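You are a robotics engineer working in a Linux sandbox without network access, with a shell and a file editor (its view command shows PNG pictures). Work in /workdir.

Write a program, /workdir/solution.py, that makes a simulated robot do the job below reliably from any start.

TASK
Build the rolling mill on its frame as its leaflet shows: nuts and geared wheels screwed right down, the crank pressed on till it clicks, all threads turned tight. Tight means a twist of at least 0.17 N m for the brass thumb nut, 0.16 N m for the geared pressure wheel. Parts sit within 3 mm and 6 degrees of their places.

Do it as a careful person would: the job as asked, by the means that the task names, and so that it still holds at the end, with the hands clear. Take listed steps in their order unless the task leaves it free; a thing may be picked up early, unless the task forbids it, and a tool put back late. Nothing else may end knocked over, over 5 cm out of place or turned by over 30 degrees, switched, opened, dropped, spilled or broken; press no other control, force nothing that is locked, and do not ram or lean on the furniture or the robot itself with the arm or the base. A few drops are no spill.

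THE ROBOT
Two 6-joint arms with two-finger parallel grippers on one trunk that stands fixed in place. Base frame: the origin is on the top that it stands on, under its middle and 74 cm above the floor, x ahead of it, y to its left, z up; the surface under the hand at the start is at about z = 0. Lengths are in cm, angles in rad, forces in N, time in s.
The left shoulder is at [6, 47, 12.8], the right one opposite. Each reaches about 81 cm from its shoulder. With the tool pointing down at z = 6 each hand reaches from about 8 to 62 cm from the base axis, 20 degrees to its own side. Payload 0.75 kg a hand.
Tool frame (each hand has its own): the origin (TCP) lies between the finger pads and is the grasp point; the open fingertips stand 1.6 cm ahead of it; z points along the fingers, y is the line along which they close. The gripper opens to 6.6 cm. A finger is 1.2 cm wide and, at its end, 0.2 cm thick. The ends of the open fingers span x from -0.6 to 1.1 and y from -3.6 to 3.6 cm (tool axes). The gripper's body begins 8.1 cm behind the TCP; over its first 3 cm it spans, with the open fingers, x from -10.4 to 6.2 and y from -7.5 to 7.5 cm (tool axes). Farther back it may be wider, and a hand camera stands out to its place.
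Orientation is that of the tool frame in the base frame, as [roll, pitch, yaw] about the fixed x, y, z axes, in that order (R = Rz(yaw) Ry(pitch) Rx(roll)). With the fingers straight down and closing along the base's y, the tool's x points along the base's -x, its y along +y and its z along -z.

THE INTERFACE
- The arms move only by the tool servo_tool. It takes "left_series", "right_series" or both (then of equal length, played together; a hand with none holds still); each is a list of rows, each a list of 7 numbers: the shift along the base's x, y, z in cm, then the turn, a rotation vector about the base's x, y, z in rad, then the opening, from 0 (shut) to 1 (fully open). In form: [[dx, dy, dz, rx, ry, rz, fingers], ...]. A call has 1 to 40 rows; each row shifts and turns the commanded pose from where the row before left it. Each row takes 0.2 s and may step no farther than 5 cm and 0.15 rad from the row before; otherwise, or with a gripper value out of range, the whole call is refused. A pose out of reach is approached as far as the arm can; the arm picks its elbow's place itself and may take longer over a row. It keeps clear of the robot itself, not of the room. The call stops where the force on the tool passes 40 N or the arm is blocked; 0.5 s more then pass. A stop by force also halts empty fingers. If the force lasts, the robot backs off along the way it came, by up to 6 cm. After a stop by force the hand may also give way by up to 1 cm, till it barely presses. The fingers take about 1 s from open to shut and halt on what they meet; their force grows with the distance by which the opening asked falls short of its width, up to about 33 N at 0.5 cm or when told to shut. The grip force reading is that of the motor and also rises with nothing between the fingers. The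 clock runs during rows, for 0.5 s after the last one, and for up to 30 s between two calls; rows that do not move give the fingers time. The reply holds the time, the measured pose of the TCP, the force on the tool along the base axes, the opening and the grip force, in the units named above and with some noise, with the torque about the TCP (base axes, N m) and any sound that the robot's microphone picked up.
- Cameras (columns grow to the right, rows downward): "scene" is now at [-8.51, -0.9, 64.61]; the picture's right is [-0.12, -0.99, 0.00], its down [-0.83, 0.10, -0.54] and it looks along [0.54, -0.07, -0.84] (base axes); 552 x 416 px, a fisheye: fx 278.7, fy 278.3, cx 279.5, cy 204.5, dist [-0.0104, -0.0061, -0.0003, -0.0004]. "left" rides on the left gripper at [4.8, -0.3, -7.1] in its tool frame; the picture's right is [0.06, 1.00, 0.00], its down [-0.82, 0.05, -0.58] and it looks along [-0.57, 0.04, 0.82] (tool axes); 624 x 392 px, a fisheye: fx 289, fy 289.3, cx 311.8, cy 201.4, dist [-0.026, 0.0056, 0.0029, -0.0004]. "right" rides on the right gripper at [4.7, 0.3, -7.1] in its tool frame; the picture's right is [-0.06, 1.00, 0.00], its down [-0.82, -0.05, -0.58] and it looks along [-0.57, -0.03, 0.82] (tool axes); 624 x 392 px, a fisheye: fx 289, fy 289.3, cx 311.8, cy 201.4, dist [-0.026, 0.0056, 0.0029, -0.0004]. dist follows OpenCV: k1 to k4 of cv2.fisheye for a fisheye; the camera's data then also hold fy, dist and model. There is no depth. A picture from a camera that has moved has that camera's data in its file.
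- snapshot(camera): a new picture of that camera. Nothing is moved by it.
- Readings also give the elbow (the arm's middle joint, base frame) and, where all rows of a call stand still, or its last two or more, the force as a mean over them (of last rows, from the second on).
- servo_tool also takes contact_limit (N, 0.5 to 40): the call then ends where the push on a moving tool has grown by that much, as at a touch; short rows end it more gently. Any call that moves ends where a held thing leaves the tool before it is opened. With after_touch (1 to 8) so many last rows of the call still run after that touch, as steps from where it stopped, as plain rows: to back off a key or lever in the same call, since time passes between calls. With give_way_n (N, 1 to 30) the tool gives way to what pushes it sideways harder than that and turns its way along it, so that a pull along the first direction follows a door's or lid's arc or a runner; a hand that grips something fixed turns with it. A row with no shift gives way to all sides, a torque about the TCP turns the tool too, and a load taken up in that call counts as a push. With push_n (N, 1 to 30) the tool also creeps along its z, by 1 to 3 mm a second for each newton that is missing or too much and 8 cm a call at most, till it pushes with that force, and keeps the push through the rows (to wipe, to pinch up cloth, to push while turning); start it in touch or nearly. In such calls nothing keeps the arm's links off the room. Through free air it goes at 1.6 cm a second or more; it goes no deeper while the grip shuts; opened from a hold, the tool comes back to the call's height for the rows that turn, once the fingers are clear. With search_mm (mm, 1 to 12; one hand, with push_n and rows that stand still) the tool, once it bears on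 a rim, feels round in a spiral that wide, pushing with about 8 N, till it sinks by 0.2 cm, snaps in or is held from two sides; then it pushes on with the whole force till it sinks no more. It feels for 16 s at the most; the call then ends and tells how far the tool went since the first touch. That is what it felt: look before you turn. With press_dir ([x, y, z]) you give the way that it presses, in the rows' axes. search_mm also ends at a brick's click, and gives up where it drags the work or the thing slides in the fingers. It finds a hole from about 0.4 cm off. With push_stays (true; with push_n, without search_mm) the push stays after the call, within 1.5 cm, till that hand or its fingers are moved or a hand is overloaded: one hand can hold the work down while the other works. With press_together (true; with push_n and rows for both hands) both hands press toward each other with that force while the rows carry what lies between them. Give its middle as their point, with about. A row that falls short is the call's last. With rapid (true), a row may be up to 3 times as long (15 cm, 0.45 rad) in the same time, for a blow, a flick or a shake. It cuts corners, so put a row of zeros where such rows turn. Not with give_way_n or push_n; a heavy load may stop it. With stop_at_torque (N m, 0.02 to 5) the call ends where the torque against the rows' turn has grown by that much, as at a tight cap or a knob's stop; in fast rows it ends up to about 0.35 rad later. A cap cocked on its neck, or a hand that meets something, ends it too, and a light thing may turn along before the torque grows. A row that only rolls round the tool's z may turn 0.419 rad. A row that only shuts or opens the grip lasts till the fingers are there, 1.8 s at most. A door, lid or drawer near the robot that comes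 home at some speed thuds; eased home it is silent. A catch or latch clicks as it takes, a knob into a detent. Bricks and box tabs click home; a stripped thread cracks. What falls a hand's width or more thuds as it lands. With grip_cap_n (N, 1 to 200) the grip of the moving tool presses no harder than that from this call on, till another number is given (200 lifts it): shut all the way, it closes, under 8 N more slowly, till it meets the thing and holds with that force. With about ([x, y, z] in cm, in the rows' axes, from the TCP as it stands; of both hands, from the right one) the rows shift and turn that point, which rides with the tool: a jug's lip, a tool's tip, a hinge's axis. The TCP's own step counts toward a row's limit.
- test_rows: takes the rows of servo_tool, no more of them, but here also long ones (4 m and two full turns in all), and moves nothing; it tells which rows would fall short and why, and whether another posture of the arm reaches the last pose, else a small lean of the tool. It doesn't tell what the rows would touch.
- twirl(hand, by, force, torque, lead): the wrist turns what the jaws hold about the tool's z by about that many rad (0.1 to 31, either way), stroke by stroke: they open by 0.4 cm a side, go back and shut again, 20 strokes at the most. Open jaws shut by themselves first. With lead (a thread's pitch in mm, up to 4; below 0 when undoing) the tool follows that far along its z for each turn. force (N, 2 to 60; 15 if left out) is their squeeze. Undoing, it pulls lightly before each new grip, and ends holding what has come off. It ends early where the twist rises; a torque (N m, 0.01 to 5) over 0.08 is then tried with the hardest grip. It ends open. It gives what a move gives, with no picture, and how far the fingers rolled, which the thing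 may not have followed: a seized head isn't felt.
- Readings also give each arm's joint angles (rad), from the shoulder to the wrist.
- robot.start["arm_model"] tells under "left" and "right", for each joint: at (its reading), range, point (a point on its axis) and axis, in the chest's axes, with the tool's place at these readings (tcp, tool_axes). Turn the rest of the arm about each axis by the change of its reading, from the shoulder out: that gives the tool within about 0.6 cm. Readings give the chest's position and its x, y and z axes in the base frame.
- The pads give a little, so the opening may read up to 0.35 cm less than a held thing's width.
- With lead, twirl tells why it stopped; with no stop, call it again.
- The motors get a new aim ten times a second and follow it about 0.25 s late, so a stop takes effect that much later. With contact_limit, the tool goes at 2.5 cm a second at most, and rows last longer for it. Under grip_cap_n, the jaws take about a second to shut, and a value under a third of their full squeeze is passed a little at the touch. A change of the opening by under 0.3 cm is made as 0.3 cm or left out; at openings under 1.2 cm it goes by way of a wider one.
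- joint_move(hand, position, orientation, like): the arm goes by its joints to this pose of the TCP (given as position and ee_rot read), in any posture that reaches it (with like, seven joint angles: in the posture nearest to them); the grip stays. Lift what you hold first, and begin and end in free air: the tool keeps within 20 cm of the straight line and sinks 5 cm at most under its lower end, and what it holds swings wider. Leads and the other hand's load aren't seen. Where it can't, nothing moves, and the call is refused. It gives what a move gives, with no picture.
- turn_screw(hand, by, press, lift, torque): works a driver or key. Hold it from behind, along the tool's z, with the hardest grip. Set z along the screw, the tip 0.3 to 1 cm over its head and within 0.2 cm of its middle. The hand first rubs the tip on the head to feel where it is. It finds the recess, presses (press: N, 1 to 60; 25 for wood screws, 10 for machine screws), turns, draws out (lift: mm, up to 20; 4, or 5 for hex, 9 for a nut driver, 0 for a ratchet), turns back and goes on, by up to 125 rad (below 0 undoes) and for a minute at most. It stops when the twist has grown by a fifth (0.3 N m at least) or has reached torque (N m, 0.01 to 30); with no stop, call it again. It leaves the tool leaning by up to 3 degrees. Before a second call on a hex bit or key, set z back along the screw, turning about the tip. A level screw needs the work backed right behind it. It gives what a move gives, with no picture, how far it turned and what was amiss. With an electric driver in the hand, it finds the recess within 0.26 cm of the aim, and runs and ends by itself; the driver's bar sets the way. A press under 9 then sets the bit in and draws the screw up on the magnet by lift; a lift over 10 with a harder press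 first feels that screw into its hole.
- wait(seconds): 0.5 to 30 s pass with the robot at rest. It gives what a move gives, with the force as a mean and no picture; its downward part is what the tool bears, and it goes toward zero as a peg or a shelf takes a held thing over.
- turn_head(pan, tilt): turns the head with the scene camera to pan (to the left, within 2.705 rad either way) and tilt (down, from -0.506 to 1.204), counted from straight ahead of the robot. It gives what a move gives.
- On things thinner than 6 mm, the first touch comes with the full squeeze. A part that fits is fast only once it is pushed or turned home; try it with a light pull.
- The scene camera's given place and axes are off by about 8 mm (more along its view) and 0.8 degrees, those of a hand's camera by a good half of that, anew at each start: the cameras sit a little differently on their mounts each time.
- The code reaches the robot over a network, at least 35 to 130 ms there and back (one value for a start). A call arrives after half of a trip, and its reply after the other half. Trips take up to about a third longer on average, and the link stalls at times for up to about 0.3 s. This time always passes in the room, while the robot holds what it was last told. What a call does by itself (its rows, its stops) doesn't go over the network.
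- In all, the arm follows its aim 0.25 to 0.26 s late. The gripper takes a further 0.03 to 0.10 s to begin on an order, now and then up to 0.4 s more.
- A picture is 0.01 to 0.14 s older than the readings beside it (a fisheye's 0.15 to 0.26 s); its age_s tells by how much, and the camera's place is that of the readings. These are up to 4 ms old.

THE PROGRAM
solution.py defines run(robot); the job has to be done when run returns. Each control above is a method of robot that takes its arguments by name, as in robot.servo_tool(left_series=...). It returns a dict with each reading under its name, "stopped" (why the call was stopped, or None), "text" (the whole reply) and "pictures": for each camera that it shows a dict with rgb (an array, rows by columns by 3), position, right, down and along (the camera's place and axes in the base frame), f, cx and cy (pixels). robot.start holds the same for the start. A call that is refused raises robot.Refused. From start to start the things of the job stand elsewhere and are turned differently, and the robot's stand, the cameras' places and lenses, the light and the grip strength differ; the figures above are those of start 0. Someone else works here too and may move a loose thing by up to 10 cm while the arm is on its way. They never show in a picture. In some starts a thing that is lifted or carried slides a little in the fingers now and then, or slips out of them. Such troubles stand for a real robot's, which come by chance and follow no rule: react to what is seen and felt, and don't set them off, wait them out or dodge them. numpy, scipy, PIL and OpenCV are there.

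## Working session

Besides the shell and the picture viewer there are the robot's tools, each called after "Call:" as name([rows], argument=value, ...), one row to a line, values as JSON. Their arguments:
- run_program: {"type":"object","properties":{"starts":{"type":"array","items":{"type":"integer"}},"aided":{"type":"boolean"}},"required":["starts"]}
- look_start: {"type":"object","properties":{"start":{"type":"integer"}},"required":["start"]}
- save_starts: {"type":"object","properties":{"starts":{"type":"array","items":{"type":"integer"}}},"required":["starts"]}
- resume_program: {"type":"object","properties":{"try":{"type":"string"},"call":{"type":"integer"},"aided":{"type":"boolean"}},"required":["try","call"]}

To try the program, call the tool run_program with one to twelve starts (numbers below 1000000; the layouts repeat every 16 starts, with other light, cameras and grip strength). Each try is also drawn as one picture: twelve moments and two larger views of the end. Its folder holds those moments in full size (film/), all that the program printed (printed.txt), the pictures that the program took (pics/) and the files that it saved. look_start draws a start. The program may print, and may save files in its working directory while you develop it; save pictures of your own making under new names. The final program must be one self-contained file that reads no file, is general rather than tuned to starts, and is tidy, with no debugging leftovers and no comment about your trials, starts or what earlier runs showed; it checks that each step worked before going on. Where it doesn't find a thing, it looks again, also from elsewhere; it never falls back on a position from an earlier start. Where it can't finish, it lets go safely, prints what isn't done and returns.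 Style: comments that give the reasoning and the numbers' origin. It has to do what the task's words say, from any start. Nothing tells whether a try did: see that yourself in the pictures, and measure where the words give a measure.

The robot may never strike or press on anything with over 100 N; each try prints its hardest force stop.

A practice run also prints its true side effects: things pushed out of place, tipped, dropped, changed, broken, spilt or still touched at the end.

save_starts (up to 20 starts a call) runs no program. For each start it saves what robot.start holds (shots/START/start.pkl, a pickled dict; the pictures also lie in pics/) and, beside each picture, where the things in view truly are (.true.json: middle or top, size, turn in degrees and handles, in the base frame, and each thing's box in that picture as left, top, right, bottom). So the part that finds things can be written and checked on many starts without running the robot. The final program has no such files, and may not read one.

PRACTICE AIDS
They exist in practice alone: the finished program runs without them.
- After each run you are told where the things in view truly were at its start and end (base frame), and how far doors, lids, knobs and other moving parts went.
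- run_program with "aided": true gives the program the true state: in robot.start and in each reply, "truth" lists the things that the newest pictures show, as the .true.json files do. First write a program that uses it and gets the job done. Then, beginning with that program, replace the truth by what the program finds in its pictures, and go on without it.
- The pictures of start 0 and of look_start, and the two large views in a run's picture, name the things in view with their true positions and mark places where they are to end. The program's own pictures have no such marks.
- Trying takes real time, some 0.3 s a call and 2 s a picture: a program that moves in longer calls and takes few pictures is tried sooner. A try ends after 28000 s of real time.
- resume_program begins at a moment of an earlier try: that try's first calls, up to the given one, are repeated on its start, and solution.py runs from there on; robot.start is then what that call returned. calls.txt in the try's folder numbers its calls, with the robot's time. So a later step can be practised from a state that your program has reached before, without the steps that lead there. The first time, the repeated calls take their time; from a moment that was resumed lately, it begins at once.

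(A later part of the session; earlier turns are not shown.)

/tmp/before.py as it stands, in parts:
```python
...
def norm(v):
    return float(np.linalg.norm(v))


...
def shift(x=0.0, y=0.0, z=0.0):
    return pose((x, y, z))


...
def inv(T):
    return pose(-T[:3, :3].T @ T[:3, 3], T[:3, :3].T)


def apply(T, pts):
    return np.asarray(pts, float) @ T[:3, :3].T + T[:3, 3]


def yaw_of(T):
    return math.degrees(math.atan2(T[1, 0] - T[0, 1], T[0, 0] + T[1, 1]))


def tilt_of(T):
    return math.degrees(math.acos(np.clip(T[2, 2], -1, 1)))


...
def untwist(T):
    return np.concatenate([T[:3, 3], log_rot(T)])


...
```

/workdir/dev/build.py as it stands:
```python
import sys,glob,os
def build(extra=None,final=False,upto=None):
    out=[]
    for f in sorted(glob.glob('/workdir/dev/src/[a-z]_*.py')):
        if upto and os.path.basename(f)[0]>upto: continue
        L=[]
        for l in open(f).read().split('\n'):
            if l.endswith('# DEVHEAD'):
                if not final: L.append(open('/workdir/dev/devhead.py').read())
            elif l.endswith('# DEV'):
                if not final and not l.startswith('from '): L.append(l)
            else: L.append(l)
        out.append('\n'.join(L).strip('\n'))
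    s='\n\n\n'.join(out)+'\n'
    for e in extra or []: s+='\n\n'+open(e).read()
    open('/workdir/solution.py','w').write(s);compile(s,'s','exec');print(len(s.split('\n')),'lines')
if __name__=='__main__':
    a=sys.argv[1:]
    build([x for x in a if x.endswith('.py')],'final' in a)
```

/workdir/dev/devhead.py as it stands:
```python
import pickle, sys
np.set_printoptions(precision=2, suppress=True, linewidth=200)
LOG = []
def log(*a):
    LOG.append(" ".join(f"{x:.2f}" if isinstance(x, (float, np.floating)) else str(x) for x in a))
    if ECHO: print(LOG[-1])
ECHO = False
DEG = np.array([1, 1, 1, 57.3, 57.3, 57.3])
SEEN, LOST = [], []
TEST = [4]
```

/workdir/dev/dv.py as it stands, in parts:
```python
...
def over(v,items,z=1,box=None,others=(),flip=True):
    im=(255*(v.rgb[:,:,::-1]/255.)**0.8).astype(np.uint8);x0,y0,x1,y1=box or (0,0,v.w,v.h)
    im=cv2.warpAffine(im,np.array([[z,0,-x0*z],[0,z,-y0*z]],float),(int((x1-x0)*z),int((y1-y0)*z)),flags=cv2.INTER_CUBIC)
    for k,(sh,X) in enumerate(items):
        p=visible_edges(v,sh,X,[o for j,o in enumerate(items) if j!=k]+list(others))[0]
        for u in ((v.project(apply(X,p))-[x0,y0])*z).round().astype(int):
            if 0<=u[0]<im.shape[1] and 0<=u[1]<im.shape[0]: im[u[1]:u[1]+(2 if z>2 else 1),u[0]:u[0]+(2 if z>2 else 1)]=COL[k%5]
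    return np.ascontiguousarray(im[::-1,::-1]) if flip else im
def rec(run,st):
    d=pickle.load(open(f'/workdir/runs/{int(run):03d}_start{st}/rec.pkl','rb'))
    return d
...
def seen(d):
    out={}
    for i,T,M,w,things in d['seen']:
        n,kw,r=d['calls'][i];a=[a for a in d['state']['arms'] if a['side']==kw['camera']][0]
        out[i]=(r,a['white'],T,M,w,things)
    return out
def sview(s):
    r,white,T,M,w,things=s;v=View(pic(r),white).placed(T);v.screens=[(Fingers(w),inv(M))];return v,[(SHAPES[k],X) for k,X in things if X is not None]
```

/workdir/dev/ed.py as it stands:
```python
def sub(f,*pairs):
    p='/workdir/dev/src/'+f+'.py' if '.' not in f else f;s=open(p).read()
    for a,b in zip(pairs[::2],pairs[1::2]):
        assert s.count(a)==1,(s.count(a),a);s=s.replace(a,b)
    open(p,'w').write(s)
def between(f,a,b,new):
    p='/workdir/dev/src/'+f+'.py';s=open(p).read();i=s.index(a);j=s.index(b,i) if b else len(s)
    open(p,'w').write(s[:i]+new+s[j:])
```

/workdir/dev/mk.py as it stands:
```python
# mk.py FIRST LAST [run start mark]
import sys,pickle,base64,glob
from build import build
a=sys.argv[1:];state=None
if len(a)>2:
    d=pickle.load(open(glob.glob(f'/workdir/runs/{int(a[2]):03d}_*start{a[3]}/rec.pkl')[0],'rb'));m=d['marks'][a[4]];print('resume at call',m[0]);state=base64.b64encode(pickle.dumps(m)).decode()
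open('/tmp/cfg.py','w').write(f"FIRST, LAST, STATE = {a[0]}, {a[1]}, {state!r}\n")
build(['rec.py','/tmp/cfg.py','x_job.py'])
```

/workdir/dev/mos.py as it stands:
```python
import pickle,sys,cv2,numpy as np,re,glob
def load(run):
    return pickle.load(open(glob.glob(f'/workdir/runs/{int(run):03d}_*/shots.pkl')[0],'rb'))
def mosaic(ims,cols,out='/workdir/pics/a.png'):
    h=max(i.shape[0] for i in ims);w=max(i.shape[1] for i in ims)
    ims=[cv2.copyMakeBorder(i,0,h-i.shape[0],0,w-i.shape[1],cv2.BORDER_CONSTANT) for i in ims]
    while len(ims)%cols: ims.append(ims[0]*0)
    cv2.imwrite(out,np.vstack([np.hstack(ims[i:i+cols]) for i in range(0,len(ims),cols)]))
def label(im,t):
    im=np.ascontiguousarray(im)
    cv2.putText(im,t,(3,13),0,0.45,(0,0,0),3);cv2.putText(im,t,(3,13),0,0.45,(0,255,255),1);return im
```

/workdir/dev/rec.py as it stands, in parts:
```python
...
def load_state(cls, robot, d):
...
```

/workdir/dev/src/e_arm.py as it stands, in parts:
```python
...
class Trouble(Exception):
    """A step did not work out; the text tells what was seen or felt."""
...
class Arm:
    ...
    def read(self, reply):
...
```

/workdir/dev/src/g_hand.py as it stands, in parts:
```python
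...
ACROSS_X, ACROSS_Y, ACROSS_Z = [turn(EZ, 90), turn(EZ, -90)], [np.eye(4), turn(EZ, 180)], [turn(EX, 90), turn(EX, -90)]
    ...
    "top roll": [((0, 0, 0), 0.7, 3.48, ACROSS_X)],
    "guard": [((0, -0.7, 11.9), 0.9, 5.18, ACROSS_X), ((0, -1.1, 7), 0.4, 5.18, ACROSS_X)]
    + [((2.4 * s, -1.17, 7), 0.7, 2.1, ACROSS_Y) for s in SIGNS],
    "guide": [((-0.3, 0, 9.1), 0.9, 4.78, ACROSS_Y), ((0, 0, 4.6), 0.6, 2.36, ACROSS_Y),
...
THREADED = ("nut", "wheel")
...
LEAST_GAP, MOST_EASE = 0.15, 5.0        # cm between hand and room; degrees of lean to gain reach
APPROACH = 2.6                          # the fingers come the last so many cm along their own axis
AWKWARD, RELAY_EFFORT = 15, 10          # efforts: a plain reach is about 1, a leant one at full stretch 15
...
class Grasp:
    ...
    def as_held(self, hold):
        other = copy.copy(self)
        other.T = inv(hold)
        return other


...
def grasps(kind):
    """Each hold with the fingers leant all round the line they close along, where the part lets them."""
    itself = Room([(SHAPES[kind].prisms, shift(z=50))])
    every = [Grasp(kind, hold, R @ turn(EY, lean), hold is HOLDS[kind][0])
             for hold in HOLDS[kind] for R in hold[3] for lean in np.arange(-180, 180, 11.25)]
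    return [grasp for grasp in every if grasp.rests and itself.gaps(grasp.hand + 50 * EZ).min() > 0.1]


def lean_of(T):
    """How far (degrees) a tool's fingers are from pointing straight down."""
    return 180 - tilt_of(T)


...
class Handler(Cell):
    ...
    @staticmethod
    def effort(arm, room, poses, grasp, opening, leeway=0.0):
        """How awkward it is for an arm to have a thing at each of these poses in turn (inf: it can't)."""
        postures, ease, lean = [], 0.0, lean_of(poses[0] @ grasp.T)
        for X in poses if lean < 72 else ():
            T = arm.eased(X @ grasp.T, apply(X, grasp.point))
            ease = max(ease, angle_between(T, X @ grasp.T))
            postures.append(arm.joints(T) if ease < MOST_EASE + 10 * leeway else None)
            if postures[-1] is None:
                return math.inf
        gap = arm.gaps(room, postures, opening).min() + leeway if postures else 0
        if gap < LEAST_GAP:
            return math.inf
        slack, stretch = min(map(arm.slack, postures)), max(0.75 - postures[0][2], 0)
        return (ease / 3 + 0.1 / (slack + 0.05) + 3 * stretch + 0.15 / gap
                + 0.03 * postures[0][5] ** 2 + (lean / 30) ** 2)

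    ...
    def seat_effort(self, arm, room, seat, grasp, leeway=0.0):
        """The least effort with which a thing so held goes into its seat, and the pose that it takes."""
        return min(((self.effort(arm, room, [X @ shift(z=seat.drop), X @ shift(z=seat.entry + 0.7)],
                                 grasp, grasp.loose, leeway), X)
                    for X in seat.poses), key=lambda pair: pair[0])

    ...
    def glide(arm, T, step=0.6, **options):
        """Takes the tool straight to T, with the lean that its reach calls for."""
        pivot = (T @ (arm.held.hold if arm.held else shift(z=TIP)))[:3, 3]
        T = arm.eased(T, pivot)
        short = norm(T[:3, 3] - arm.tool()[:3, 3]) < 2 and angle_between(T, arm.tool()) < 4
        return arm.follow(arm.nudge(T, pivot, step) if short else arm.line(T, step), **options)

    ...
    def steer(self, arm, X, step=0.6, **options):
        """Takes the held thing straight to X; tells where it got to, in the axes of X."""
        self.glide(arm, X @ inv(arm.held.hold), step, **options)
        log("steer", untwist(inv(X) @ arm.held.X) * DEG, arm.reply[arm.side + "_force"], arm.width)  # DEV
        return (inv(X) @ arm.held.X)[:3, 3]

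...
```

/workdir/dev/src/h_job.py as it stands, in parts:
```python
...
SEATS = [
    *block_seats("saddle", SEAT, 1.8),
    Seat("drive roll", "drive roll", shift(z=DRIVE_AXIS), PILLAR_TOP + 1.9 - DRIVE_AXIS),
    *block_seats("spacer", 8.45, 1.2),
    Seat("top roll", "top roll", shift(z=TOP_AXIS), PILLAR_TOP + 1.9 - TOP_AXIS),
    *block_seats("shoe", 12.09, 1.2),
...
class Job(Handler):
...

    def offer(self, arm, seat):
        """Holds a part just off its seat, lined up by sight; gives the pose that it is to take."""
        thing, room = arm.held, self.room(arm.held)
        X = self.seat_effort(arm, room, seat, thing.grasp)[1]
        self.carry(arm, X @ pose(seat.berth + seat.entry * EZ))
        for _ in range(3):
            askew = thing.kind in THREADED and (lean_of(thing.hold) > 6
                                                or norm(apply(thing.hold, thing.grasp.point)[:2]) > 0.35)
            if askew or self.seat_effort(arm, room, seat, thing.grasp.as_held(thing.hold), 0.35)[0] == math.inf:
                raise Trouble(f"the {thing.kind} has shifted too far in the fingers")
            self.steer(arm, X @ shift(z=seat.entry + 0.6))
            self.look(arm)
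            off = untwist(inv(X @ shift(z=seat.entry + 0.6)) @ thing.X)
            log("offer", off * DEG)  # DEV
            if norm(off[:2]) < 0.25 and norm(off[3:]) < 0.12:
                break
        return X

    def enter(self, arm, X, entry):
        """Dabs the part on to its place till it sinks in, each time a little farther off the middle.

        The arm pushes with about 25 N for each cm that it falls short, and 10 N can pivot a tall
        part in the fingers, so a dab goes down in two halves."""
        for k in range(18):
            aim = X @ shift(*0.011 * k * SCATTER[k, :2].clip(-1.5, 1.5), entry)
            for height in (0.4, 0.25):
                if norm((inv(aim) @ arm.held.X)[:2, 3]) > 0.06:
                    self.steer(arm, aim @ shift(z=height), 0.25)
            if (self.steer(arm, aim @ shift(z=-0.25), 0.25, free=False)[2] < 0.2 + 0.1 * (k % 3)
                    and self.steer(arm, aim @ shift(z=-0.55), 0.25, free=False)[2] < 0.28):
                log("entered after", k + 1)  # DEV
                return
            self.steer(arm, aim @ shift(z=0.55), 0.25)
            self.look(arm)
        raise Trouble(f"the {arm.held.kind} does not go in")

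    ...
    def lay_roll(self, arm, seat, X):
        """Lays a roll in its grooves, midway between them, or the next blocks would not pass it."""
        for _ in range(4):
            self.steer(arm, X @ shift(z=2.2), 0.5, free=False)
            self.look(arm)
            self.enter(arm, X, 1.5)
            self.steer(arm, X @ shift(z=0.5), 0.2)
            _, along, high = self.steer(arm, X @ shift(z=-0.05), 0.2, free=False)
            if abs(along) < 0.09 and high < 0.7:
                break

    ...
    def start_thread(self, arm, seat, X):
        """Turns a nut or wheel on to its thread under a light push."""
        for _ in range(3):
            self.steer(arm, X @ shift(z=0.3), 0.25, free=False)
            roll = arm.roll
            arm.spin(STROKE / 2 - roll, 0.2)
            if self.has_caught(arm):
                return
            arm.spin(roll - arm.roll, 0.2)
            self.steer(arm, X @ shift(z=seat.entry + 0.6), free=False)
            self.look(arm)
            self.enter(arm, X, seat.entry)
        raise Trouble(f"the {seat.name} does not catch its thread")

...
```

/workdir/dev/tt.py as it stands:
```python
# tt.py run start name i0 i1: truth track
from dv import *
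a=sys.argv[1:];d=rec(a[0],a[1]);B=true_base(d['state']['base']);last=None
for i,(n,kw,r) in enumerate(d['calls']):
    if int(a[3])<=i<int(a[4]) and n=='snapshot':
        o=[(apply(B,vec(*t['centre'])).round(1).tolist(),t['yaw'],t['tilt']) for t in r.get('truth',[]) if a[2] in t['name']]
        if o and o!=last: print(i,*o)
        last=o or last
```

Call:
resume_program(try="027_start6", call=266, aided=true)

```text
start 6: the program ran to its end; ended at 578 s after 57 calls; force stops 4, the hardest at 50 N; side effects: none; picture: runs/030_start6/film.png
truly, at the start (base frame, cm): bronze bearing saddle middle [37.7, 21.0, 1.2], turned 32.0 degrees; bronze bearing saddle middle [30.8, 38.9, 1.2], turned -122.0 degrees; long drive roll middle [18.8, 21.9, 2.8], turned 15.0 degrees; white bearing spacer middle [4.9, 13.3, 1.8], turned -177.0 degrees; white bearing spacer middle [47.8, 37.5, 1.8], turned 44.0 degrees; short top roll middle [25.0, 24.5, 2.8], turned 15.0 degrees; black bearing shoe middle [48.3, 28.3, 1.2], turned 75.0 degrees; black bearing shoe middle [41.7, 9.2, 1.2], turned 26.0 degrees; mill bridge middle [26.3, -16.7, 2.4], turned -18.0 degrees; pinion tee handle middle [46.1, -20.3, 6.5], turned 95.0 degrees; gear guard middle [-0.2, -17.3, 6.7], turned 148.0 degrees; feed guide middle [37.7, -13.6, 4.8], turned -89.0 degrees; brass thumb nut middle [17.4, -0.3, 0.7], turned 109.0 degrees; geared pressure wheel middle [46.3, -2.2, 3.0], turned 2.0 degrees; brass thumb nut middle [13.3, -23.3, 0.7], turned -91.0 degrees; geared pressure wheel middle [48.0, -30.7, 3.0], turned 60.0 degrees
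truly, at the end (base frame, cm): long drive roll middle [32.0, 2.8, 8.5], turned 0.0 degrees; white bearing spacer middle [32.0, 7.1, 10.3], turned 91.0 degrees; short top roll middle [32.0, 3.6, 12.1], turned 1.0 degrees; black bearing shoe middle [32.0, 7.0, 13.3], turned 90.0 degrees; black bearing shoe middle [32.0, -1.1, 13.3], turned -89.0 degrees; mill bridge middle [26.3, -16.7, 2.4], turned -18.0 degrees; pinion tee handle middle [46.1, -20.3, 6.5], turned 95.0 degrees; gear guard middle [26.2, 24.5, 1.4], turned -179.0 degrees; feed guide middle [37.7, -13.6, 4.8], turned -89.0 degrees; brass thumb nut middle [17.4, -0.3, 0.7], turned 109.0 degrees; geared pressure wheel middle [46.3, -2.2, 3.0], turned 2.0 degrees; brass thumb nut middle [13.3, -23.3, 0.7], turned -91.0 degrees; geared pressure wheel middle [48.0, -30.7, 3.0], turned 60.0 degrees; mill crank middle [36.3, -27.3, 2.9], turned -138.0 degrees; roll cradle middle [21.2, 23.7, 1.5], turned -77.0 degrees; small acrylic sign middle [28.7, -43.5, 3.5], turned -90.0 degrees
gear guard: the guard slipped out of the fingers
FAILED Missing('no hand can get at the guard')
sim 578.3 real 202 cpu 12 calls 58 pics 16 at 16:54:57
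```

```bash
cd /workdir/dev; ./lg 30 6 "gear guard 0" "^locate\|^pick e\|^lifted" 60 | cut -c1-170; python tt.py 30 6 guard 0 60
```

```text
===== gear guard 0 0 0
fetch gear guard right lean 22.50 [ . -.7 11.9] [-32.28 -20.23 . ] tilt .02 relay False
 anew 10.66 10.67
grip 5.15 5.18 32.70
held guard .69 .92 413.00 [ .03 -. -.01 -.2 .05 -.06]
 held alternatives .44 .73 .73 .38 .37
held guard .73 .41 262.00 [ .41 -. 1.17 .16 -4.65 .27]
steer [-.17 .37 .02 3.27 -1.43 .27] [4.0, 12.4, -1.1] 5.15
held guard .74 .72 130.50 [ . -. . -.19 -.01 -.05]
offer [-.12 .43 .02 3.31 -1.23 .33]
steer [-.06 .4 .01 3.15 -1.75 .36] [8.3, 17.4, 2.4] 5.15
held guard .71 .73 135.00 [ . -. -. -.01 -.34 -.03]
offer [-.07 .46 .04 3.49 -1.74 .43]
steer [-.43 .19 .18 2.79 -1.84 .45] [.7, 5.7, -5.6] 5.15
held guard .72 .57 133.50 [-.02 . . .09 -3.04 -.5 ]
offer [-.4 .88 .2 5.79 -2.05 1.01]
steer [-.33 .56 .41 5.18 -2.58 .2 ] [3.4, 11.1, -3.0] 5.18
steer [-.42 .36 .66 4.76 -2.29 -.08] [.0, 6.4, -2.3] 5.15
steer [-.45 .3 1.11 4.45 -1.97 . ] [.6, 9.4, 5.6] 5.15
steer [-.47 .23 .31 4.2 -1.89 .09] [6.9, 23.7, 6.3] 5.15
held guard .61 .45 128.00 [ -.12 -. . .62 -10.56 -1.44]
steer [ .19 .91 1.1 12.29 -4.93 -1.31] [9.5, 27.9, 9.0] 5.15
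steer [ .12 .35 1.02 10.74 -5.02 -.42] [3.3, 19.1, 8.7] 5.15
steer [ .14 .41 1.54 11.2 -5.22 -.49] [9.0, 28.8, 17.4] 5.15
steer [ .1 .37 .71 10.95 -5.09 -.46] [2.3, 12.9, 9.2] 5.15
 held alternatives .24 .46 .46 .31 .31
held guard .46 .87 114.00 [-.69 -.05 .22 -1.09 -1.88 2.53]
steer [ .25 1.39 .96 12.24 -5.24 -1.81] [8.0, 32.6, 13.3] 5.15
#30 servo_tool t=528.5 stopped in row 2 (right hand): the force on the tool passed its limit at 50 N (the readings are from after the stop)
steer [ .14 1.39 1.15 12.27 -5.04 -1.63] [-3.0, -8.9, -5.1] 5.15
steer [ .12 1.61 1.44 12.44 -5.17 -.71] [-.3, 5.2, 6.3] 5.15
steer [ .08 1.55 .76 12.5 -5.18 -.66] [4.4, 16.0, 3.4] 5.15
held guard .44 .85 119.00 [ .02 .01 -.03 .09 .54 .1 ]
steer [ .02 1.34 .89 11.61 -5.19 -.36] [10.3, 31.3, 7.6] 5.15
#35 servo_tool t=536.3 stopped in row 4 (right hand): the force on the tool passed its limit at 40 N (the readings are from after the stop)
steer [ .03 1.26 1.14 11.6 -5.15 -.27] [-4.8, -8.6, -4.2] 5.15
steer [ .02 1.5 1.53 12.17 -5.15 -.32] [.8, 6.5, 5.6] 5.15
steer [ .02 1.5 .77 12.28 -5.23 -.32] [3.8, 11.9, 2.8] 5.15
held guard .46 .84 116.00 [-.01 -. .02 .08 -.28 .03]
steer [-.05 1.5 .89 12.1 -5.03 -.25] [3.3, 15.8, -.3] 5.15
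#40 servo_tool t=544.4 stopped in row 5 (right hand): the force on the tool passed its limit at 40 N (the readings are from after the stop)
steer [-.05 1.52 1.06 12.18 -5.05 -.25] [.1, -.8, .1] 5.15
steer [-.05 1.61 1.54 12.56 -5.11 -.27] [2.9, 11.9, 6.2] 5.15
steer [-.1 1.42 .85 12.15 -5.02 -.25] [3.3, 12.6, 1.8] 5.15
held guard .43 .83 130.50 [-.06 .06 .1 .01 -1.5 .06]
steer [ .08 .42 .51 11.13 -5.67 -.18] [1.6, 7.3, 3.5] 5.18
steer [-.05 .31 .59 10.83 -5.1 .4 ] [.6, 6.1, 5.3] 5.18
steer [-.1 .09 .88 10.28 -4.87 .24] [-.7, 2.5, 13.6] 5.15
steer [-.12 . .06 10.13 -4.89 .2 ] [7.3, 21.9, 8.7] 5.15
 held alternatives .16 .16 .16 .32 .27
held guard .32 .95 112.00 [ -1.06 -.1 -.29 .02 -33.85 1.06]
#49 servo_tool t=558.1 stopped in row 5 (right hand): the force on the tool passed its limit at 40 N (the readings are from after the stop)
steer [-.31 6.97 4.6 43.16 -5.74 .86] [-2.6, -7.1, -5.6] 5.08
#50 servo_tool t=561.5 stopped in row 12 (right hand): the held thing left the tool
TROUBLE the guard slipped out of the fingers
===== gear guard 1 561.50 50
LOST guard 58 16
 fits .36(1,21,3 t101 n582) .31(-16,21,2 t82 n122) .31(-19,19,3 t90 n104) .27(-16,21,3 t90 n89) .26(1,21,2 t99 n586)
Traceback (most recent call last):
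 File "solution.py", line 2304, in run
3 ([-32.2, -20.3, 6.7], 148.0, 0)
10 ([-32.4, -20.1, 10.0], 148.0, 1)
12 ([-0.2, 10.4, 10.9], -91.0, 9)
14 ([-0.3, 7.7, 9.5], -90.0, 4)
18 ([-0.6, 7.9, 9.7], -89.0, 6)
23 ([-0.6, 8.5, 10.0], -88.0, 14)
28 ([-0.5, 10.3, 11.9], -90.0, 40)
33 ([-0.7, 10.4, 11.9], -87.0, 40)
38 ([-0.8, 10.5, 11.8], -86.0, 40)
43 ([-0.8, 10.4, 11.9], -86.0, 40)
48 ([-0.6, 10.6, 12.3], -91.0, 45)
53 ([-5.8, 21.5, 1.4], -179.0, 98)
```

```bash
cd /workdir/dev; cat > t62.py <<'E'
import glob,re,math,collections
import numpy as np
A=collections.defaultdict(list);F=collections.defaultdict(list);H=collections.defaultdict(list)
num=lambda a:list(map(float,re.findall(r'-?\d+\.\d*',a)))
for f in sorted(glob.glob('/workdir/runs/02[678]_start*/log.txt')):
    for blk in open(f).read().split('=====')[2:]:
        L=blk.split('\n');k=L[0].split()[-4];off=[num(l) for l in L if l.startswith('offer')]
        if not off: continue
        i=max(i for i,l in enumerate(L) if l.startswith('offer'));e=[(j,l.split()[-1]) for j,l in enumerate(L) if l.startswith('entered')]+[(len(L),'X')]
        v=off[-1];A[k].append((round(np.linalg.norm(v[3:]),1),round(math.hypot(*v[:2]),2),len(off),e[0][1]))
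        S=[num(l) for l in L[i-4:e[0][0]] if l.startswith('steer')];F[k].append(round(max(np.linalg.norm(s[6:9]) for s in S)))
        d=np.sum([num(l)[3:] for l in L[i:e[0][0]] if l.startswith('held')]+[np.zeros(6)],0);H[k].append(round(abs(d[4]),1))
for k in A: print(k,len(A[k]),'worst tilt',*[f"{a}/e{e}" for a,_,_,e in sorted(A[k])[-6:]],'| off',*[f"{b}/n{n}/e{e}" for _,b,n,e in sorted(A[k],key=lambda a:a[1])[-2:]],'| F',sorted(F[k])[-4:],'| pivot',*sorted(H[k])[-3:])
E
python t62.py; cat > t63.py <<'E'
from dv import *
d=rec(30,6);j=load_state(Job,None,d['state']);t=[t for t in j.things if t.kind=='guard'][0];c=[t for t in j.things if t.kind=='cradle'][0]
print(t.middle,tilt_of(t.X),apply(t.X,t.shape.p)[:,2].min(),c.middle,yaw_of(c.X))
S=seen(d);v,items=sview(S[53]);mosaic([over(v,[(t.shape,t.X),(c.shape,c.X)],1.5)],1)
E
python t63.py
```

```text
saddle 45 worst tilt 1.4/e1 1.6/e4 1.7/e1 1.8/e1 2.8/e1 3.4/e13 | off 0.21/n1/e1 0.24/n1/e1 | F [12, 12, 12, 16] | pivot 0.4 0.7 1.8
roll 45 worst tilt 0.9/e1 1.0/e1 1.0/e1 1.1/e1 1.2/e1 5.9/e1 | off 0.24/n1/e1 0.24/n1/e1 | F [13, 13, 14, 16] | pivot 0.0 0.0 0.2
spacer 45 worst tilt 1.0/e1 1.0/e1 1.1/e2 1.1/e1 1.1/e1 1.2/e2 | off 0.22/n1/e2 0.23/n1/e3 | F [12, 12, 13, 14] | pivot 0.8 0.8 1.0
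shoe 47 worst tilt 2.0/e2 2.4/e6 3.2/e2 3.2/e1 3.3/e4 4.9/eX | off 0.22/n1/e2 0.23/n1/e2 | F [13, 13, 13, 14] | pivot 2.0 3.3 3.6
guard 22 worst tilt 0.4/e1 0.4/e1 0.5/e3 0.6/e1 0.7/e1 0.8/e2 | off 0.23/n2/e1 0.23/n1/e2 | F [12, 12, 13, 14] | pivot 0.0 0.2 0.3
guide 21 worst tilt 0.6/e1 0.6/e1 0.6/e1 0.6/e1 0.8/e1 0.9/e1 | off 0.22/n1/e1 0.22/n1/e1 | F [11, 11, 12, 12] | pivot 0.0 0.0 0.4
bridge 21 worst tilt 0.7/e1 0.8/e2 0.8/e1 0.8/e1 0.9/e1 0.9/e1 | off 0.19/n2/e1 0.24/n1/e1 | F [14, 14, 15, 15] | pivot 0.0 0.0 0.1
nut 42 worst tilt 1.6/e2 1.7/e1 1.8/e1 2.1/e1 2.4/e1 2.8/e1 | off 0.2/n1/e1 0.23/n1/e2 | F [13, 13, 14, 19] | pivot 0.2 0.3 0.5
wheel 38 worst tilt 1.5/e1 2.0/e2 2.0/e1 2.1/e1 2.3/e1 2.5/e3 | off 0.22/n1/e1 0.22/n1/e1 | F [12, 12, 13, 13] | pivot 0.2 0.2 0.5
handle 20 worst tilt 0.8/e3 0.8/e1 1.1/e1 1.7/e1 1.8/e1 1.8/e2 | off 0.22/n1/e3 0.25/n1/e2 | F [13, 13, 13, 14] | pivot 0.3 0.4 3.8
crank 19 worst tilt 0.8/e1 0.8/e1 0.8/e1 0.9/e2 1.2/e3 1.2/e1 | off 0.23/n1/e1 0.24/n1/e1 | F [9, 10, 13, 14] | pivot 0.4 0.6 0.7
[-5.86 21.35  1.34] 100.82655662167372 0.23480330471123612 [-9.99 20.03  1.41] 14.492464052343822
```

View /workdir/pics/a.png

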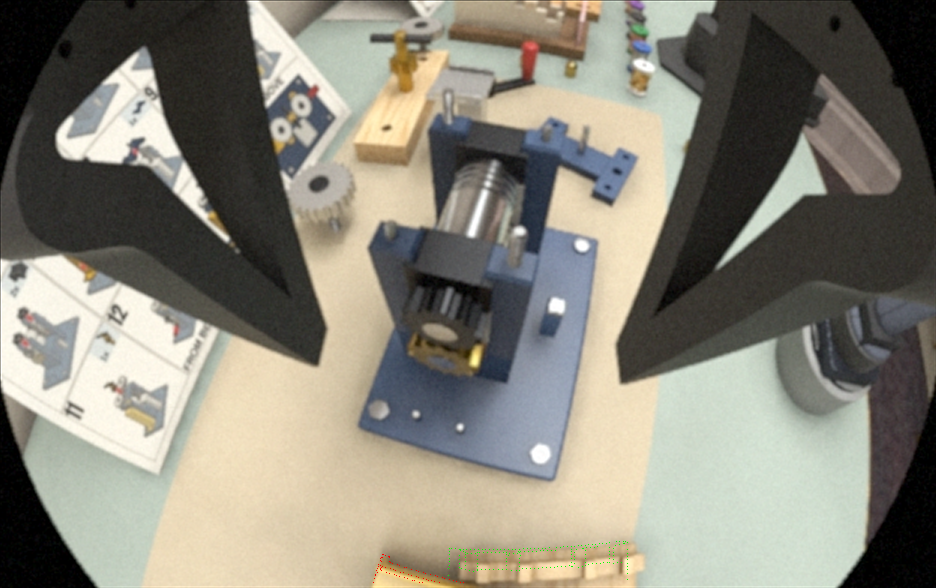

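```bash
cd /workdir/dev; python - <<'E'
import glob,re,math
o=[];st=set()
for f in sorted(glob.glob('/workdir/runs/02[678]_start*/log.txt')):
    for blk in open(f).read().split('=====')[2:]:
        L=blk.split('\n');k=L[0].split()[-4]
        for l in L:
            if l.startswith('steer'):
                v=list(map(float,re.findall(r'-?\d+\.\d*',l)));o.append((round(math.hypot(v[6],v[8 if k=='crank' else 7])),k))
            if 'stopped in' in l: st.add(re.sub(r'[\d.]+','N',l.split('hand): ')[1])[:70])
print(sorted(o)[-12:],st)
E
cat > e46.py <<'E'
from ed import *
sub('g_hand','def effort(arm, room, poses, grasp, opening, leeway=0.0):','def effort(arm, room, poses, grasp, opening, leeway=0.0, most_ease=MOST_EASE):',
'if ease < MOST_EASE + 10 * leeway else None','if ease < most_ease * (1 + 2 * leeway) else None',
'''        return min(((self.effort(arm, room, [X @ shift(z=seat.drop), X @ shift(z=seat.entry + 0.7)],
                                 grasp, grasp.loose, leeway), X)''','''        return min(((self.effort(arm, room, [X @ shift(z=seat.drop), X @ shift(z=seat.entry + 0.7)],
                                 grasp, grasp.loose, leeway, SEAT_EASE.get(seat.kind, MOST_EASE)), X)''',
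'''APPROACH = 2.6 ''','''SEAT_EASE = {"guard": 1.0, "guide": 1.5, "bridge": 2.0}     # degrees that put a long part's end 0.25 cm out
APPROACH = 2.6 ''',
'''    "guard": [((0, -0.7, 11.9), 0.9, 5.18, ACROSS_X), ((0, -1.1, 7), 0.4, 5.18, ACROSS_X)]
''','''    "guard": [((0, -0.7, 11.9), 0.9, 5.18, ACROSS_X)] + [((0, -1.1, z), 0.4, 5.18, ACROSS_X) for z in (2.5, 7)]
''',
'''        self.glide(arm, X @ inv(arm.held.hold), step, **options)
        log("steer", untwist(inv(X) @ arm.held.X) * DEG, arm.reply[arm.side + "_force"], arm.width)  # DEV
''','''        stopped = self.glide(arm, X @ inv(arm.held.hold), step, **options)["stopped"]
        log("steer", untwist(inv(X) @ arm.held.X) * DEG, arm.reply[arm.side + "_force"], arm.width)  # DEV
        sideways = norm(((inv(X) @ arm.base)[:3, :3] @ arm.force)[:2])
        if sideways > 25 or (stopped and "contact_limit" not in options):       # friction explains 15 N
            raise Trouble(f"the {arm.held.kind} has come up against something")
''')
sub('h_job','''    def offer(self, arm, seat):
        """Holds a part just off its seat, lined up by sight; gives the pose that it is to take."""
        thing, room = arm.held, self.room(arm.held)
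        X = self.seat_effort(arm, room, seat, thing.grasp)[1]
''','''    def check_hold(self, arm, seat):
        """Gives up a try when the part can't be fitted in the way that it now sits in the fingers."""
        thing, grasp = arm.held, arm.held.grasp.as_held(arm.held.hold)
        askew = thing.kind in THREADED and (lean_of(thing.hold) > 6 or norm(apply(thing.hold, grasp.point)[:2]) > 0.35)
        if askew or self.seat_effort(arm, self.room(thing), seat, grasp, 0.35)[0] == math.inf:
            raise Trouble(f"the {thing.kind} has shifted too far in the fingers")

    def offer(self, arm, seat):
        """Holds a part just off its seat, lined up by sight; gives the pose that it is to take."""
        thing = arm.held
        X = self.seat_effort(arm, self.room(thing), seat, thing.grasp)[1]
''','''            askew = thing.kind in THREADED and (lean_of(thing.hold) > 6
                                                or norm(apply(thing.hold, thing.grasp.point)[:2]) > 0.35)
            if askew or self.seat_effort(arm, room, seat, thing.grasp.as_held(thing.hold), 0.35)[0] == math.inf:
                raise Trouble(f"the {thing.kind} has shifted too far in the fingers")
''','''            self.check_hold(arm, seat)
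''','''        for k in range(18):
            aim =''','''        for k in range(18):
            self.check_hold(arm, seat)
            aim =''','def enter(self, arm, X, entry):','def enter(self, arm, seat, X, entry):','self.enter(arm, X, 1.5)','self.enter(arm, seat, X, 1.5)',
'''            self.enter(arm, X, seat.entry)
        raise''','''            self.enter(arm, seat, X, seat.entry)
        raise''','''            self.enter(arm, X, seat.entry)
''','''            self.enter(arm, seat, X, seat.entry)
''')
E
python e46.py; cat > t64.py <<'E'
from dv import *
for run,st in ((28,4),(28,12),(28,19),(28,5),(27,14),(27,6)):
    d=rec(run,st);o=[]
    for seat in SEATS[8:11]:
        j=load_state(Job,None,d['marks'][seat.name][1]);t=[t for t in j.things if t.kind==seat.kind][0];room=j.room(t)
        o.append((seat.kind,[sum(j.seat_effort(a,room,seat,g)[0]<99 for g in grasps(t.kind) if g.for_fitting and 0 in g.rests) for a in j.arms]))
    print(run,st,o)
E
python t64.py; python mk.py 8 9 27 6 "gear guard"
```

```text
[(14, 'bridge'), (14, 'bridge'), (14, 'bridge'), (14, 'saddle'), (14, 'shoe'), (14, 'spacer'), (14, 'wheel'), (15, 'bridge'), (15, 'bridge'), (15, 'nut'), (15, 'roll'), (16, 'saddle')] {'the force on the tool changed by as much as was asked; the commanded p', 'the held thing left the tool; the commanded pose is now the measured o', 'the torque grew by the amount asked; the commanded pose is now the mea', 'the force on the tool passed its limit at N N (the readings are from a'}
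28 4 [('guard', [np.int64(17), 0]), ('guide', [np.int64(13), np.int64(1)]), ('bridge', [np.int64(6), 0])]
28 12 [('guard', [np.int64(14), np.int64(5)]), ('guide', [np.int64(10), np.int64(13)]), ('bridge', [0, np.int64(6)])]
28 19 [('guard', [np.int64(14), np.int64(5)]), ('guide', [np.int64(10), np.int64(13)]), ('bridge', [0, np.int64(6)])]
28 5 [('guard', [np.int64(17), np.int64(1)]), ('guide', [np.int64(13), np.int64(13)]), ('bridge', [np.int64(6), np.int64(4)])]
27 14 [('guard', [np.int64(17), 0]), ('guide', [np.int64(13), 0]), ('bridge', [np.int64(6), 0])]
27 6 [('guard', [np.int64(17), np.int64(1)]), ('guide', [np.int64(13), np.int64(13)]), ('bridge', [np.int64(6), np.int64(4)])]
resume at call 266
2320 lines
```

Call:
resume_program(try="027_start6", call=266, aided=true)

```text
start 6: the program ran to its end; ended at 533 s after 36 calls; force stops 0; side effects: none; picture: runs/031_start6/film.png
truly, at the start (base frame, cm): bronze bearing saddle middle [37.7, 21.0, 1.2], turned 32.0 degrees; bronze bearing saddle middle [30.8, 38.9, 1.2], turned -122.0 degrees; long drive roll middle [18.8, 21.9, 2.8], turned 15.0 degrees; white bearing spacer middle [4.9, 13.3, 1.8], turned -177.0 degrees; white bearing spacer middle [47.8, 37.5, 1.8], turned 44.0 degrees; short top roll middle [25.0, 24.5, 2.8], turned 15.0 degrees; black bearing shoe middle [48.3, 28.3, 1.2], turned 75.0 degrees; black bearing shoe middle [41.7, 9.2, 1.2], turned 26.0 degrees; mill bridge middle [26.3, -16.7, 2.4], turned -18.0 degrees; pinion tee handle middle [46.1, -20.3, 6.5], turned 95.0 degrees; gear guard middle [-0.2, -17.3, 6.7], turned 148.0 degrees; feed guide middle [37.7, -13.6, 4.8], turned -89.0 degrees; brass thumb nut middle [17.4, -0.3, 0.7], turned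 109.0 degrees; geared pressure wheel middle [46.3, -2.2, 3.0], turned 2.0 degrees; brass thumb nut middle [13.3, -23.3, 0.7], turned -91.0 degrees; geared pressure wheel middle [48.0, -30.7, 3.0], turned 60.0 degrees
truly, at the end (base frame, cm): bronze bearing saddle middle [32.0, 7.1, 7.4], turned 90.0 degrees; long drive roll middle [32.0, 2.8, 8.5], turned 0.0 degrees; white bearing spacer middle [32.0, -1.1, 10.3], turned -90.0 degrees; white bearing spacer middle [32.0, 7.2, 10.3], turned 90.0 degrees; short top roll middle [32.0, 3.8, 12.1], turned 1.0 degrees; black bearing shoe middle [32.0, 7.2, 13.3], turned 90.0 degrees; black bearing shoe middle [32.0, -1.1, 13.3], turned -90.0 degrees; mill bridge middle [26.3, -16.7, 2.4], turned -18.0 degrees; pinion tee handle middle [46.1, -20.3, 6.5], turned 95.0 degrees; gear guard middle [32.0, 10.8, 7.9], turned -90.0 degrees; feed guide middle [37.7, -13.6, 4.8], turned -89.0 degrees; brass thumb nut middle [17.4, -0.3, 0.7], turned 109.0 degrees; geared pressure wheel middle [46.3, -2.2, 3.0], turned 2.0 degrees; brass thumb nut middle [13.3, -23.3, 0.7], turned -91.0 degrees; geared pressure wheel middle [48.0, -30.7, 3.0], turned 60.0 degrees; mill crank middle [36.3, -27.3, 2.9], turned -138.0 degrees
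sim 532.7 real 78 cpu 5 calls 37 pics 8 at 17:00:03
```

```bash
cd /workdir/dev; tail -5 devhead.py; grep -n "TEST" src/*.py devhead.py; ./lg 31 6 "gear guard 0" 2>&1 | head -60
```

```text
    if ECHO: print(LOG[-1])
ECHO = False
DEG = np.array([1, 1, 1, 57.3, 57.3, 57.3])
SEEN, LOST = [], []
TEST = [4]
src/h_job.py:114:        if TEST: X = X @ turn(EX, TEST.pop())  # DEV
devhead.py:10:TEST = [4]
===== gear guard 0 0 0
fetch gear guard right lean 22.50 [ . -.7 11.9] [-32.28 -20.23 . ] tilt .02 relay False
 anew 10.58 10.60
locate guard .67 .89 303.00 [-.01 -.11 -.11] .22
locate guard .74 .92 381.50 [ .05 -. -.02] .05
pick error [.06 .06 .25]
grip 5.15 5.18 33.00
lifted 3 [-.06 -.08 2.98] [-.4, .4, -4.0]
held guard .71 .92 424.00 [ .01 -. -.02 -.15 -. -.12]
held guard .70 .59 301.00 [ .01 -. -. .03 -.07 .14]
steer [-.09 -.1 -.26 -.26 .2 .03] [5.8, 12.0, .0] 5.15
held guard .67 .66 153.50 [-.01 . .01 -.16 .05 -.1 ]
offer [-.05 -.07 -.3 -.4 .42 -.04]
steer [ .06 .11 -.01 .03 .18 -.18] [5.6, 11.7, .7] 5.15
steer [ .03 .1 -.2 -.04 .23 .01] [5.2, 11.7, .5] 5.15
steer [-.07 -.02 .22 .22 .16 .1 ] [6.3, 12.1, .9] 5.15
steer [-.02 -.32 .31 -.09 -.15 .36] [-5.3, -9.1, -4.6] 5.15
held guard .68 .64 160.50 [ .01 -. -. .02 -.61 -.04]
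steer [-.12 .04 -.07 .23 .59 .16] [-5.1, -9.5, -3.8] 5.15
steer [.15 .03 .36 .25 .04 .05] [.1, -1.4, -1.3] 5.15
steer [ .22 .24 .67 .78 -.1 -.06] [-2.0, -3.1, -.5] 5.15
steer [ .13 .21 .19 .82 .05 -.27] [-3.0, -6.9, -4.3] 5.15
held guard .68 .59 168.50 [ . . -. -.01 .04 .03]
steer [-.01 -.08 -.09 .14 .41 -.05] [3.0, 7.1, 1.2] 5.15
steer [-.16 -.02 .18 .32 .64 .29] [-3.8, -7.4, -3.0] 5.15
steer [.04 .02 .05 .27 .44 .17] [3.3, 4.8, 1.7] 5.15
steer [.1 .05 .26 .14 .05 .19] [-1.6, -2.2, -.6] 5.15
entered after 3
steer [ .03 .31 -.09 .31 -.06 -.14] [5.7, 13.6, .5] 5.15
steer [ .03 .42 .44 .7 -.13 -.18] [3.0, 6.1, 5.0] 5.15
sits .10 .26 124.50 .59 .59 .07
```

```bash
cd /workdir/dev; diff <(python - <<'E'
print(open('final_v1.py').read())
E
) <(python build.py final >/dev/null; cat ../solution.py) | head -200
```

```text
1593c1593
<     "guard": [((0, -0.7, 11.9), 0.9, 5.18, ACROSS_X), ((0, -1.1, 7), 0.4, 5.18, ACROSS_X)]
---
>     "guard": [((0, -0.7, 11.9), 0.9, 5.18, ACROSS_X)] + [((0, -1.1, z), 0.4, 5.18, ACROSS_X) for z in (2.5, 7)]
1610a1611
> SEAT_EASE = {"guard": 1.0, "guide": 1.5, "bridge": 2.0}     # degrees that put a long part's end 0.25 cm out
1659c1660,1661
<     cm early, where it is guided and the fingers can't follow."""
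---
>     cm early, where it is guided and the fingers can't follow. It sits when its point `gauge` is
>     within `limit` cm of its place (the task allows 0.3 cm and 6 degrees)."""
1661c1663
<     def __init__(self, name, kind, X, entry, drop=0.0, berth=(0, 0, 2.8)):
---
>     def __init__(self, name, kind, X, entry, drop=0.0, berth=(0, 0, 2.8), gauge=(0, 0, 0), limit=0.3):
1662a1665
>         self.gauge, self.limit = vec(*gauge), limit
1667a1671
>         distance = norm(apply(off, self.gauge) - self.gauge)
1669,1670c1673,1674
<             return norm(off[:3, 3]), math.degrees(math.acos(min(off[axis, axis], 1)))
<         return norm(off[:3, 3]), min(angle_between(X, Y) for Y in self.poses)
---
>             return distance, math.degrees(math.acos(min(off[axis, axis], 1)))
>         return distance, min(angle_between(X, Y) for Y in self.poses)
1676c1680
<         return distance < 0.3 and angle < 6
---
>         return distance < self.limit and angle < 6
1683c1687
<     def effort(arm, room, poses, grasp, opening, leeway=0.0):
---
>     def effort(arm, room, poses, grasp, opening, leeway=0.0, most_ease=MOST_EASE):
1689c1693
<             postures.append(arm.joints(T) if ease < MOST_EASE + 10 * leeway else None)
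---
>             postures.append(arm.joints(T) if ease < most_ease * (1 + 2 * leeway) else None)
1716c1720
<                                  grasp, grasp.loose, leeway), X)
---
>                                  grasp, grasp.loose, leeway, SEAT_EASE.get(seat.kind, MOST_EASE)), X)
1836c1840,1843
<         self.glide(arm, X @ inv(arm.held.hold), step, **options)
---
>         stopped = self.glide(arm, X @ inv(arm.held.hold), step, **options)["stopped"]
>         sideways = norm(((inv(X) @ arm.base)[:3, :3] @ arm.force)[:2])
>         if sideways > 25 or (stopped and "contact_limit" not in options):       # friction explains 15 N
>             raise Trouble(f"the {arm.held.kind} has come up against something")
1892c1899,1900
<     Seat("gear guard", "guard", shift(0, PIN_Y - 1.2, PLATE_TOP), PIN_TOP - PLATE_TOP, berth=(0, 2.5, 3)),
---
>     Seat("gear guard", "guard", shift(0, PIN_Y - 1.2, PLATE_TOP), PIN_TOP - PLATE_TOP, berth=(0, 2.5, 3),
>          gauge=(0, -2.2, 13.3), limit=0.24),    # its roof's edge: 0.3 cm off if that rests on the shoe
1911a1920,1926
>     def check_hold(self, arm, seat):
>         """Gives up a try when the part can't be fitted in the way that it now sits in the fingers."""
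>         thing, grasp = arm.held, arm.held.grasp.as_held(arm.held.hold)
>         askew = thing.kind in THREADED and (lean_of(thing.hold) > 6 or norm(apply(thing.hold, grasp.point)[:2]) > 0.35)
>         if askew or self.seat_effort(arm, self.room(thing), seat, grasp, 0.35)[0] == math.inf:
>             raise Trouble(f"the {thing.kind} has shifted too far in the fingers")
> 
1914,1915c1929,1930
<         thing, room = arm.held, self.room(arm.held)
<         X = self.seat_effort(arm, room, seat, thing.grasp)[1]
---
>         thing = arm.held
>         X = self.seat_effort(arm, self.room(thing), seat, thing.grasp)[1]
1918,1921c1933
<             askew = thing.kind in THREADED and (lean_of(thing.hold) > 6
<                                                 or norm(apply(thing.hold, thing.grasp.point)[:2]) > 0.35)
<             if askew or self.seat_effort(arm, room, seat, thing.grasp.as_held(thing.hold), 0.35)[0] == math.inf:
<                 raise Trouble(f"the {thing.kind} has shifted too far in the fingers")
---
>             self.check_hold(arm, seat)
1929c1941
<     def enter(self, arm, X, entry):
---
>     def enter(self, arm, seat, X, entry):
1934a1947
>             self.check_hold(arm, seat)
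1964c1977
<             self.enter(arm, X, 1.5)
---
>             self.enter(arm, seat, X, 1.5)
1975a1989,1994
>     def set_guard(self, arm, seat, X):
>         """Lowers the guard leaning outward, for its roof passes the shoe with under 2 mm to spare."""
>         X = X @ turn(EX, -2)
>         self.steer(arm, X @ shift(z=0.35), 0.25, free=False)
>         self.set_on(arm, seat, X)
> 
1987c2006
<             self.enter(arm, X, seat.entry)
---
>             self.enter(arm, seat, X, seat.entry)
2091c2110
<                     and (seat.misfit(fit.X)[0] < 0.3 or seat.kind == "crank")):     # the crank is yet to be pressed
---
>                     and (seat.misfit(fit.X)[0] < seat.limit or seat.kind == "crank")):  # which is yet to be pressed
2131c2150
<             self.enter(arm, X, seat.entry)
---
>             self.enter(arm, seat, X, seat.entry)
2133,2134c2152,2153
<              "drive roll": self.lay_roll, "top roll": self.lay_roll, "nut": self.start_thread,
<              "wheel": self.start_thread}.get(seat.kind, self.set_on)(arm, seat, X)
---
>              "drive roll": self.lay_roll, "top roll": self.lay_roll, "guard": self.set_guard,
>              "nut": self.start_thread, "wheel": self.start_thread}.get(seat.kind, self.set_on)(arm, seat, X)
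2190d2208
< 
```

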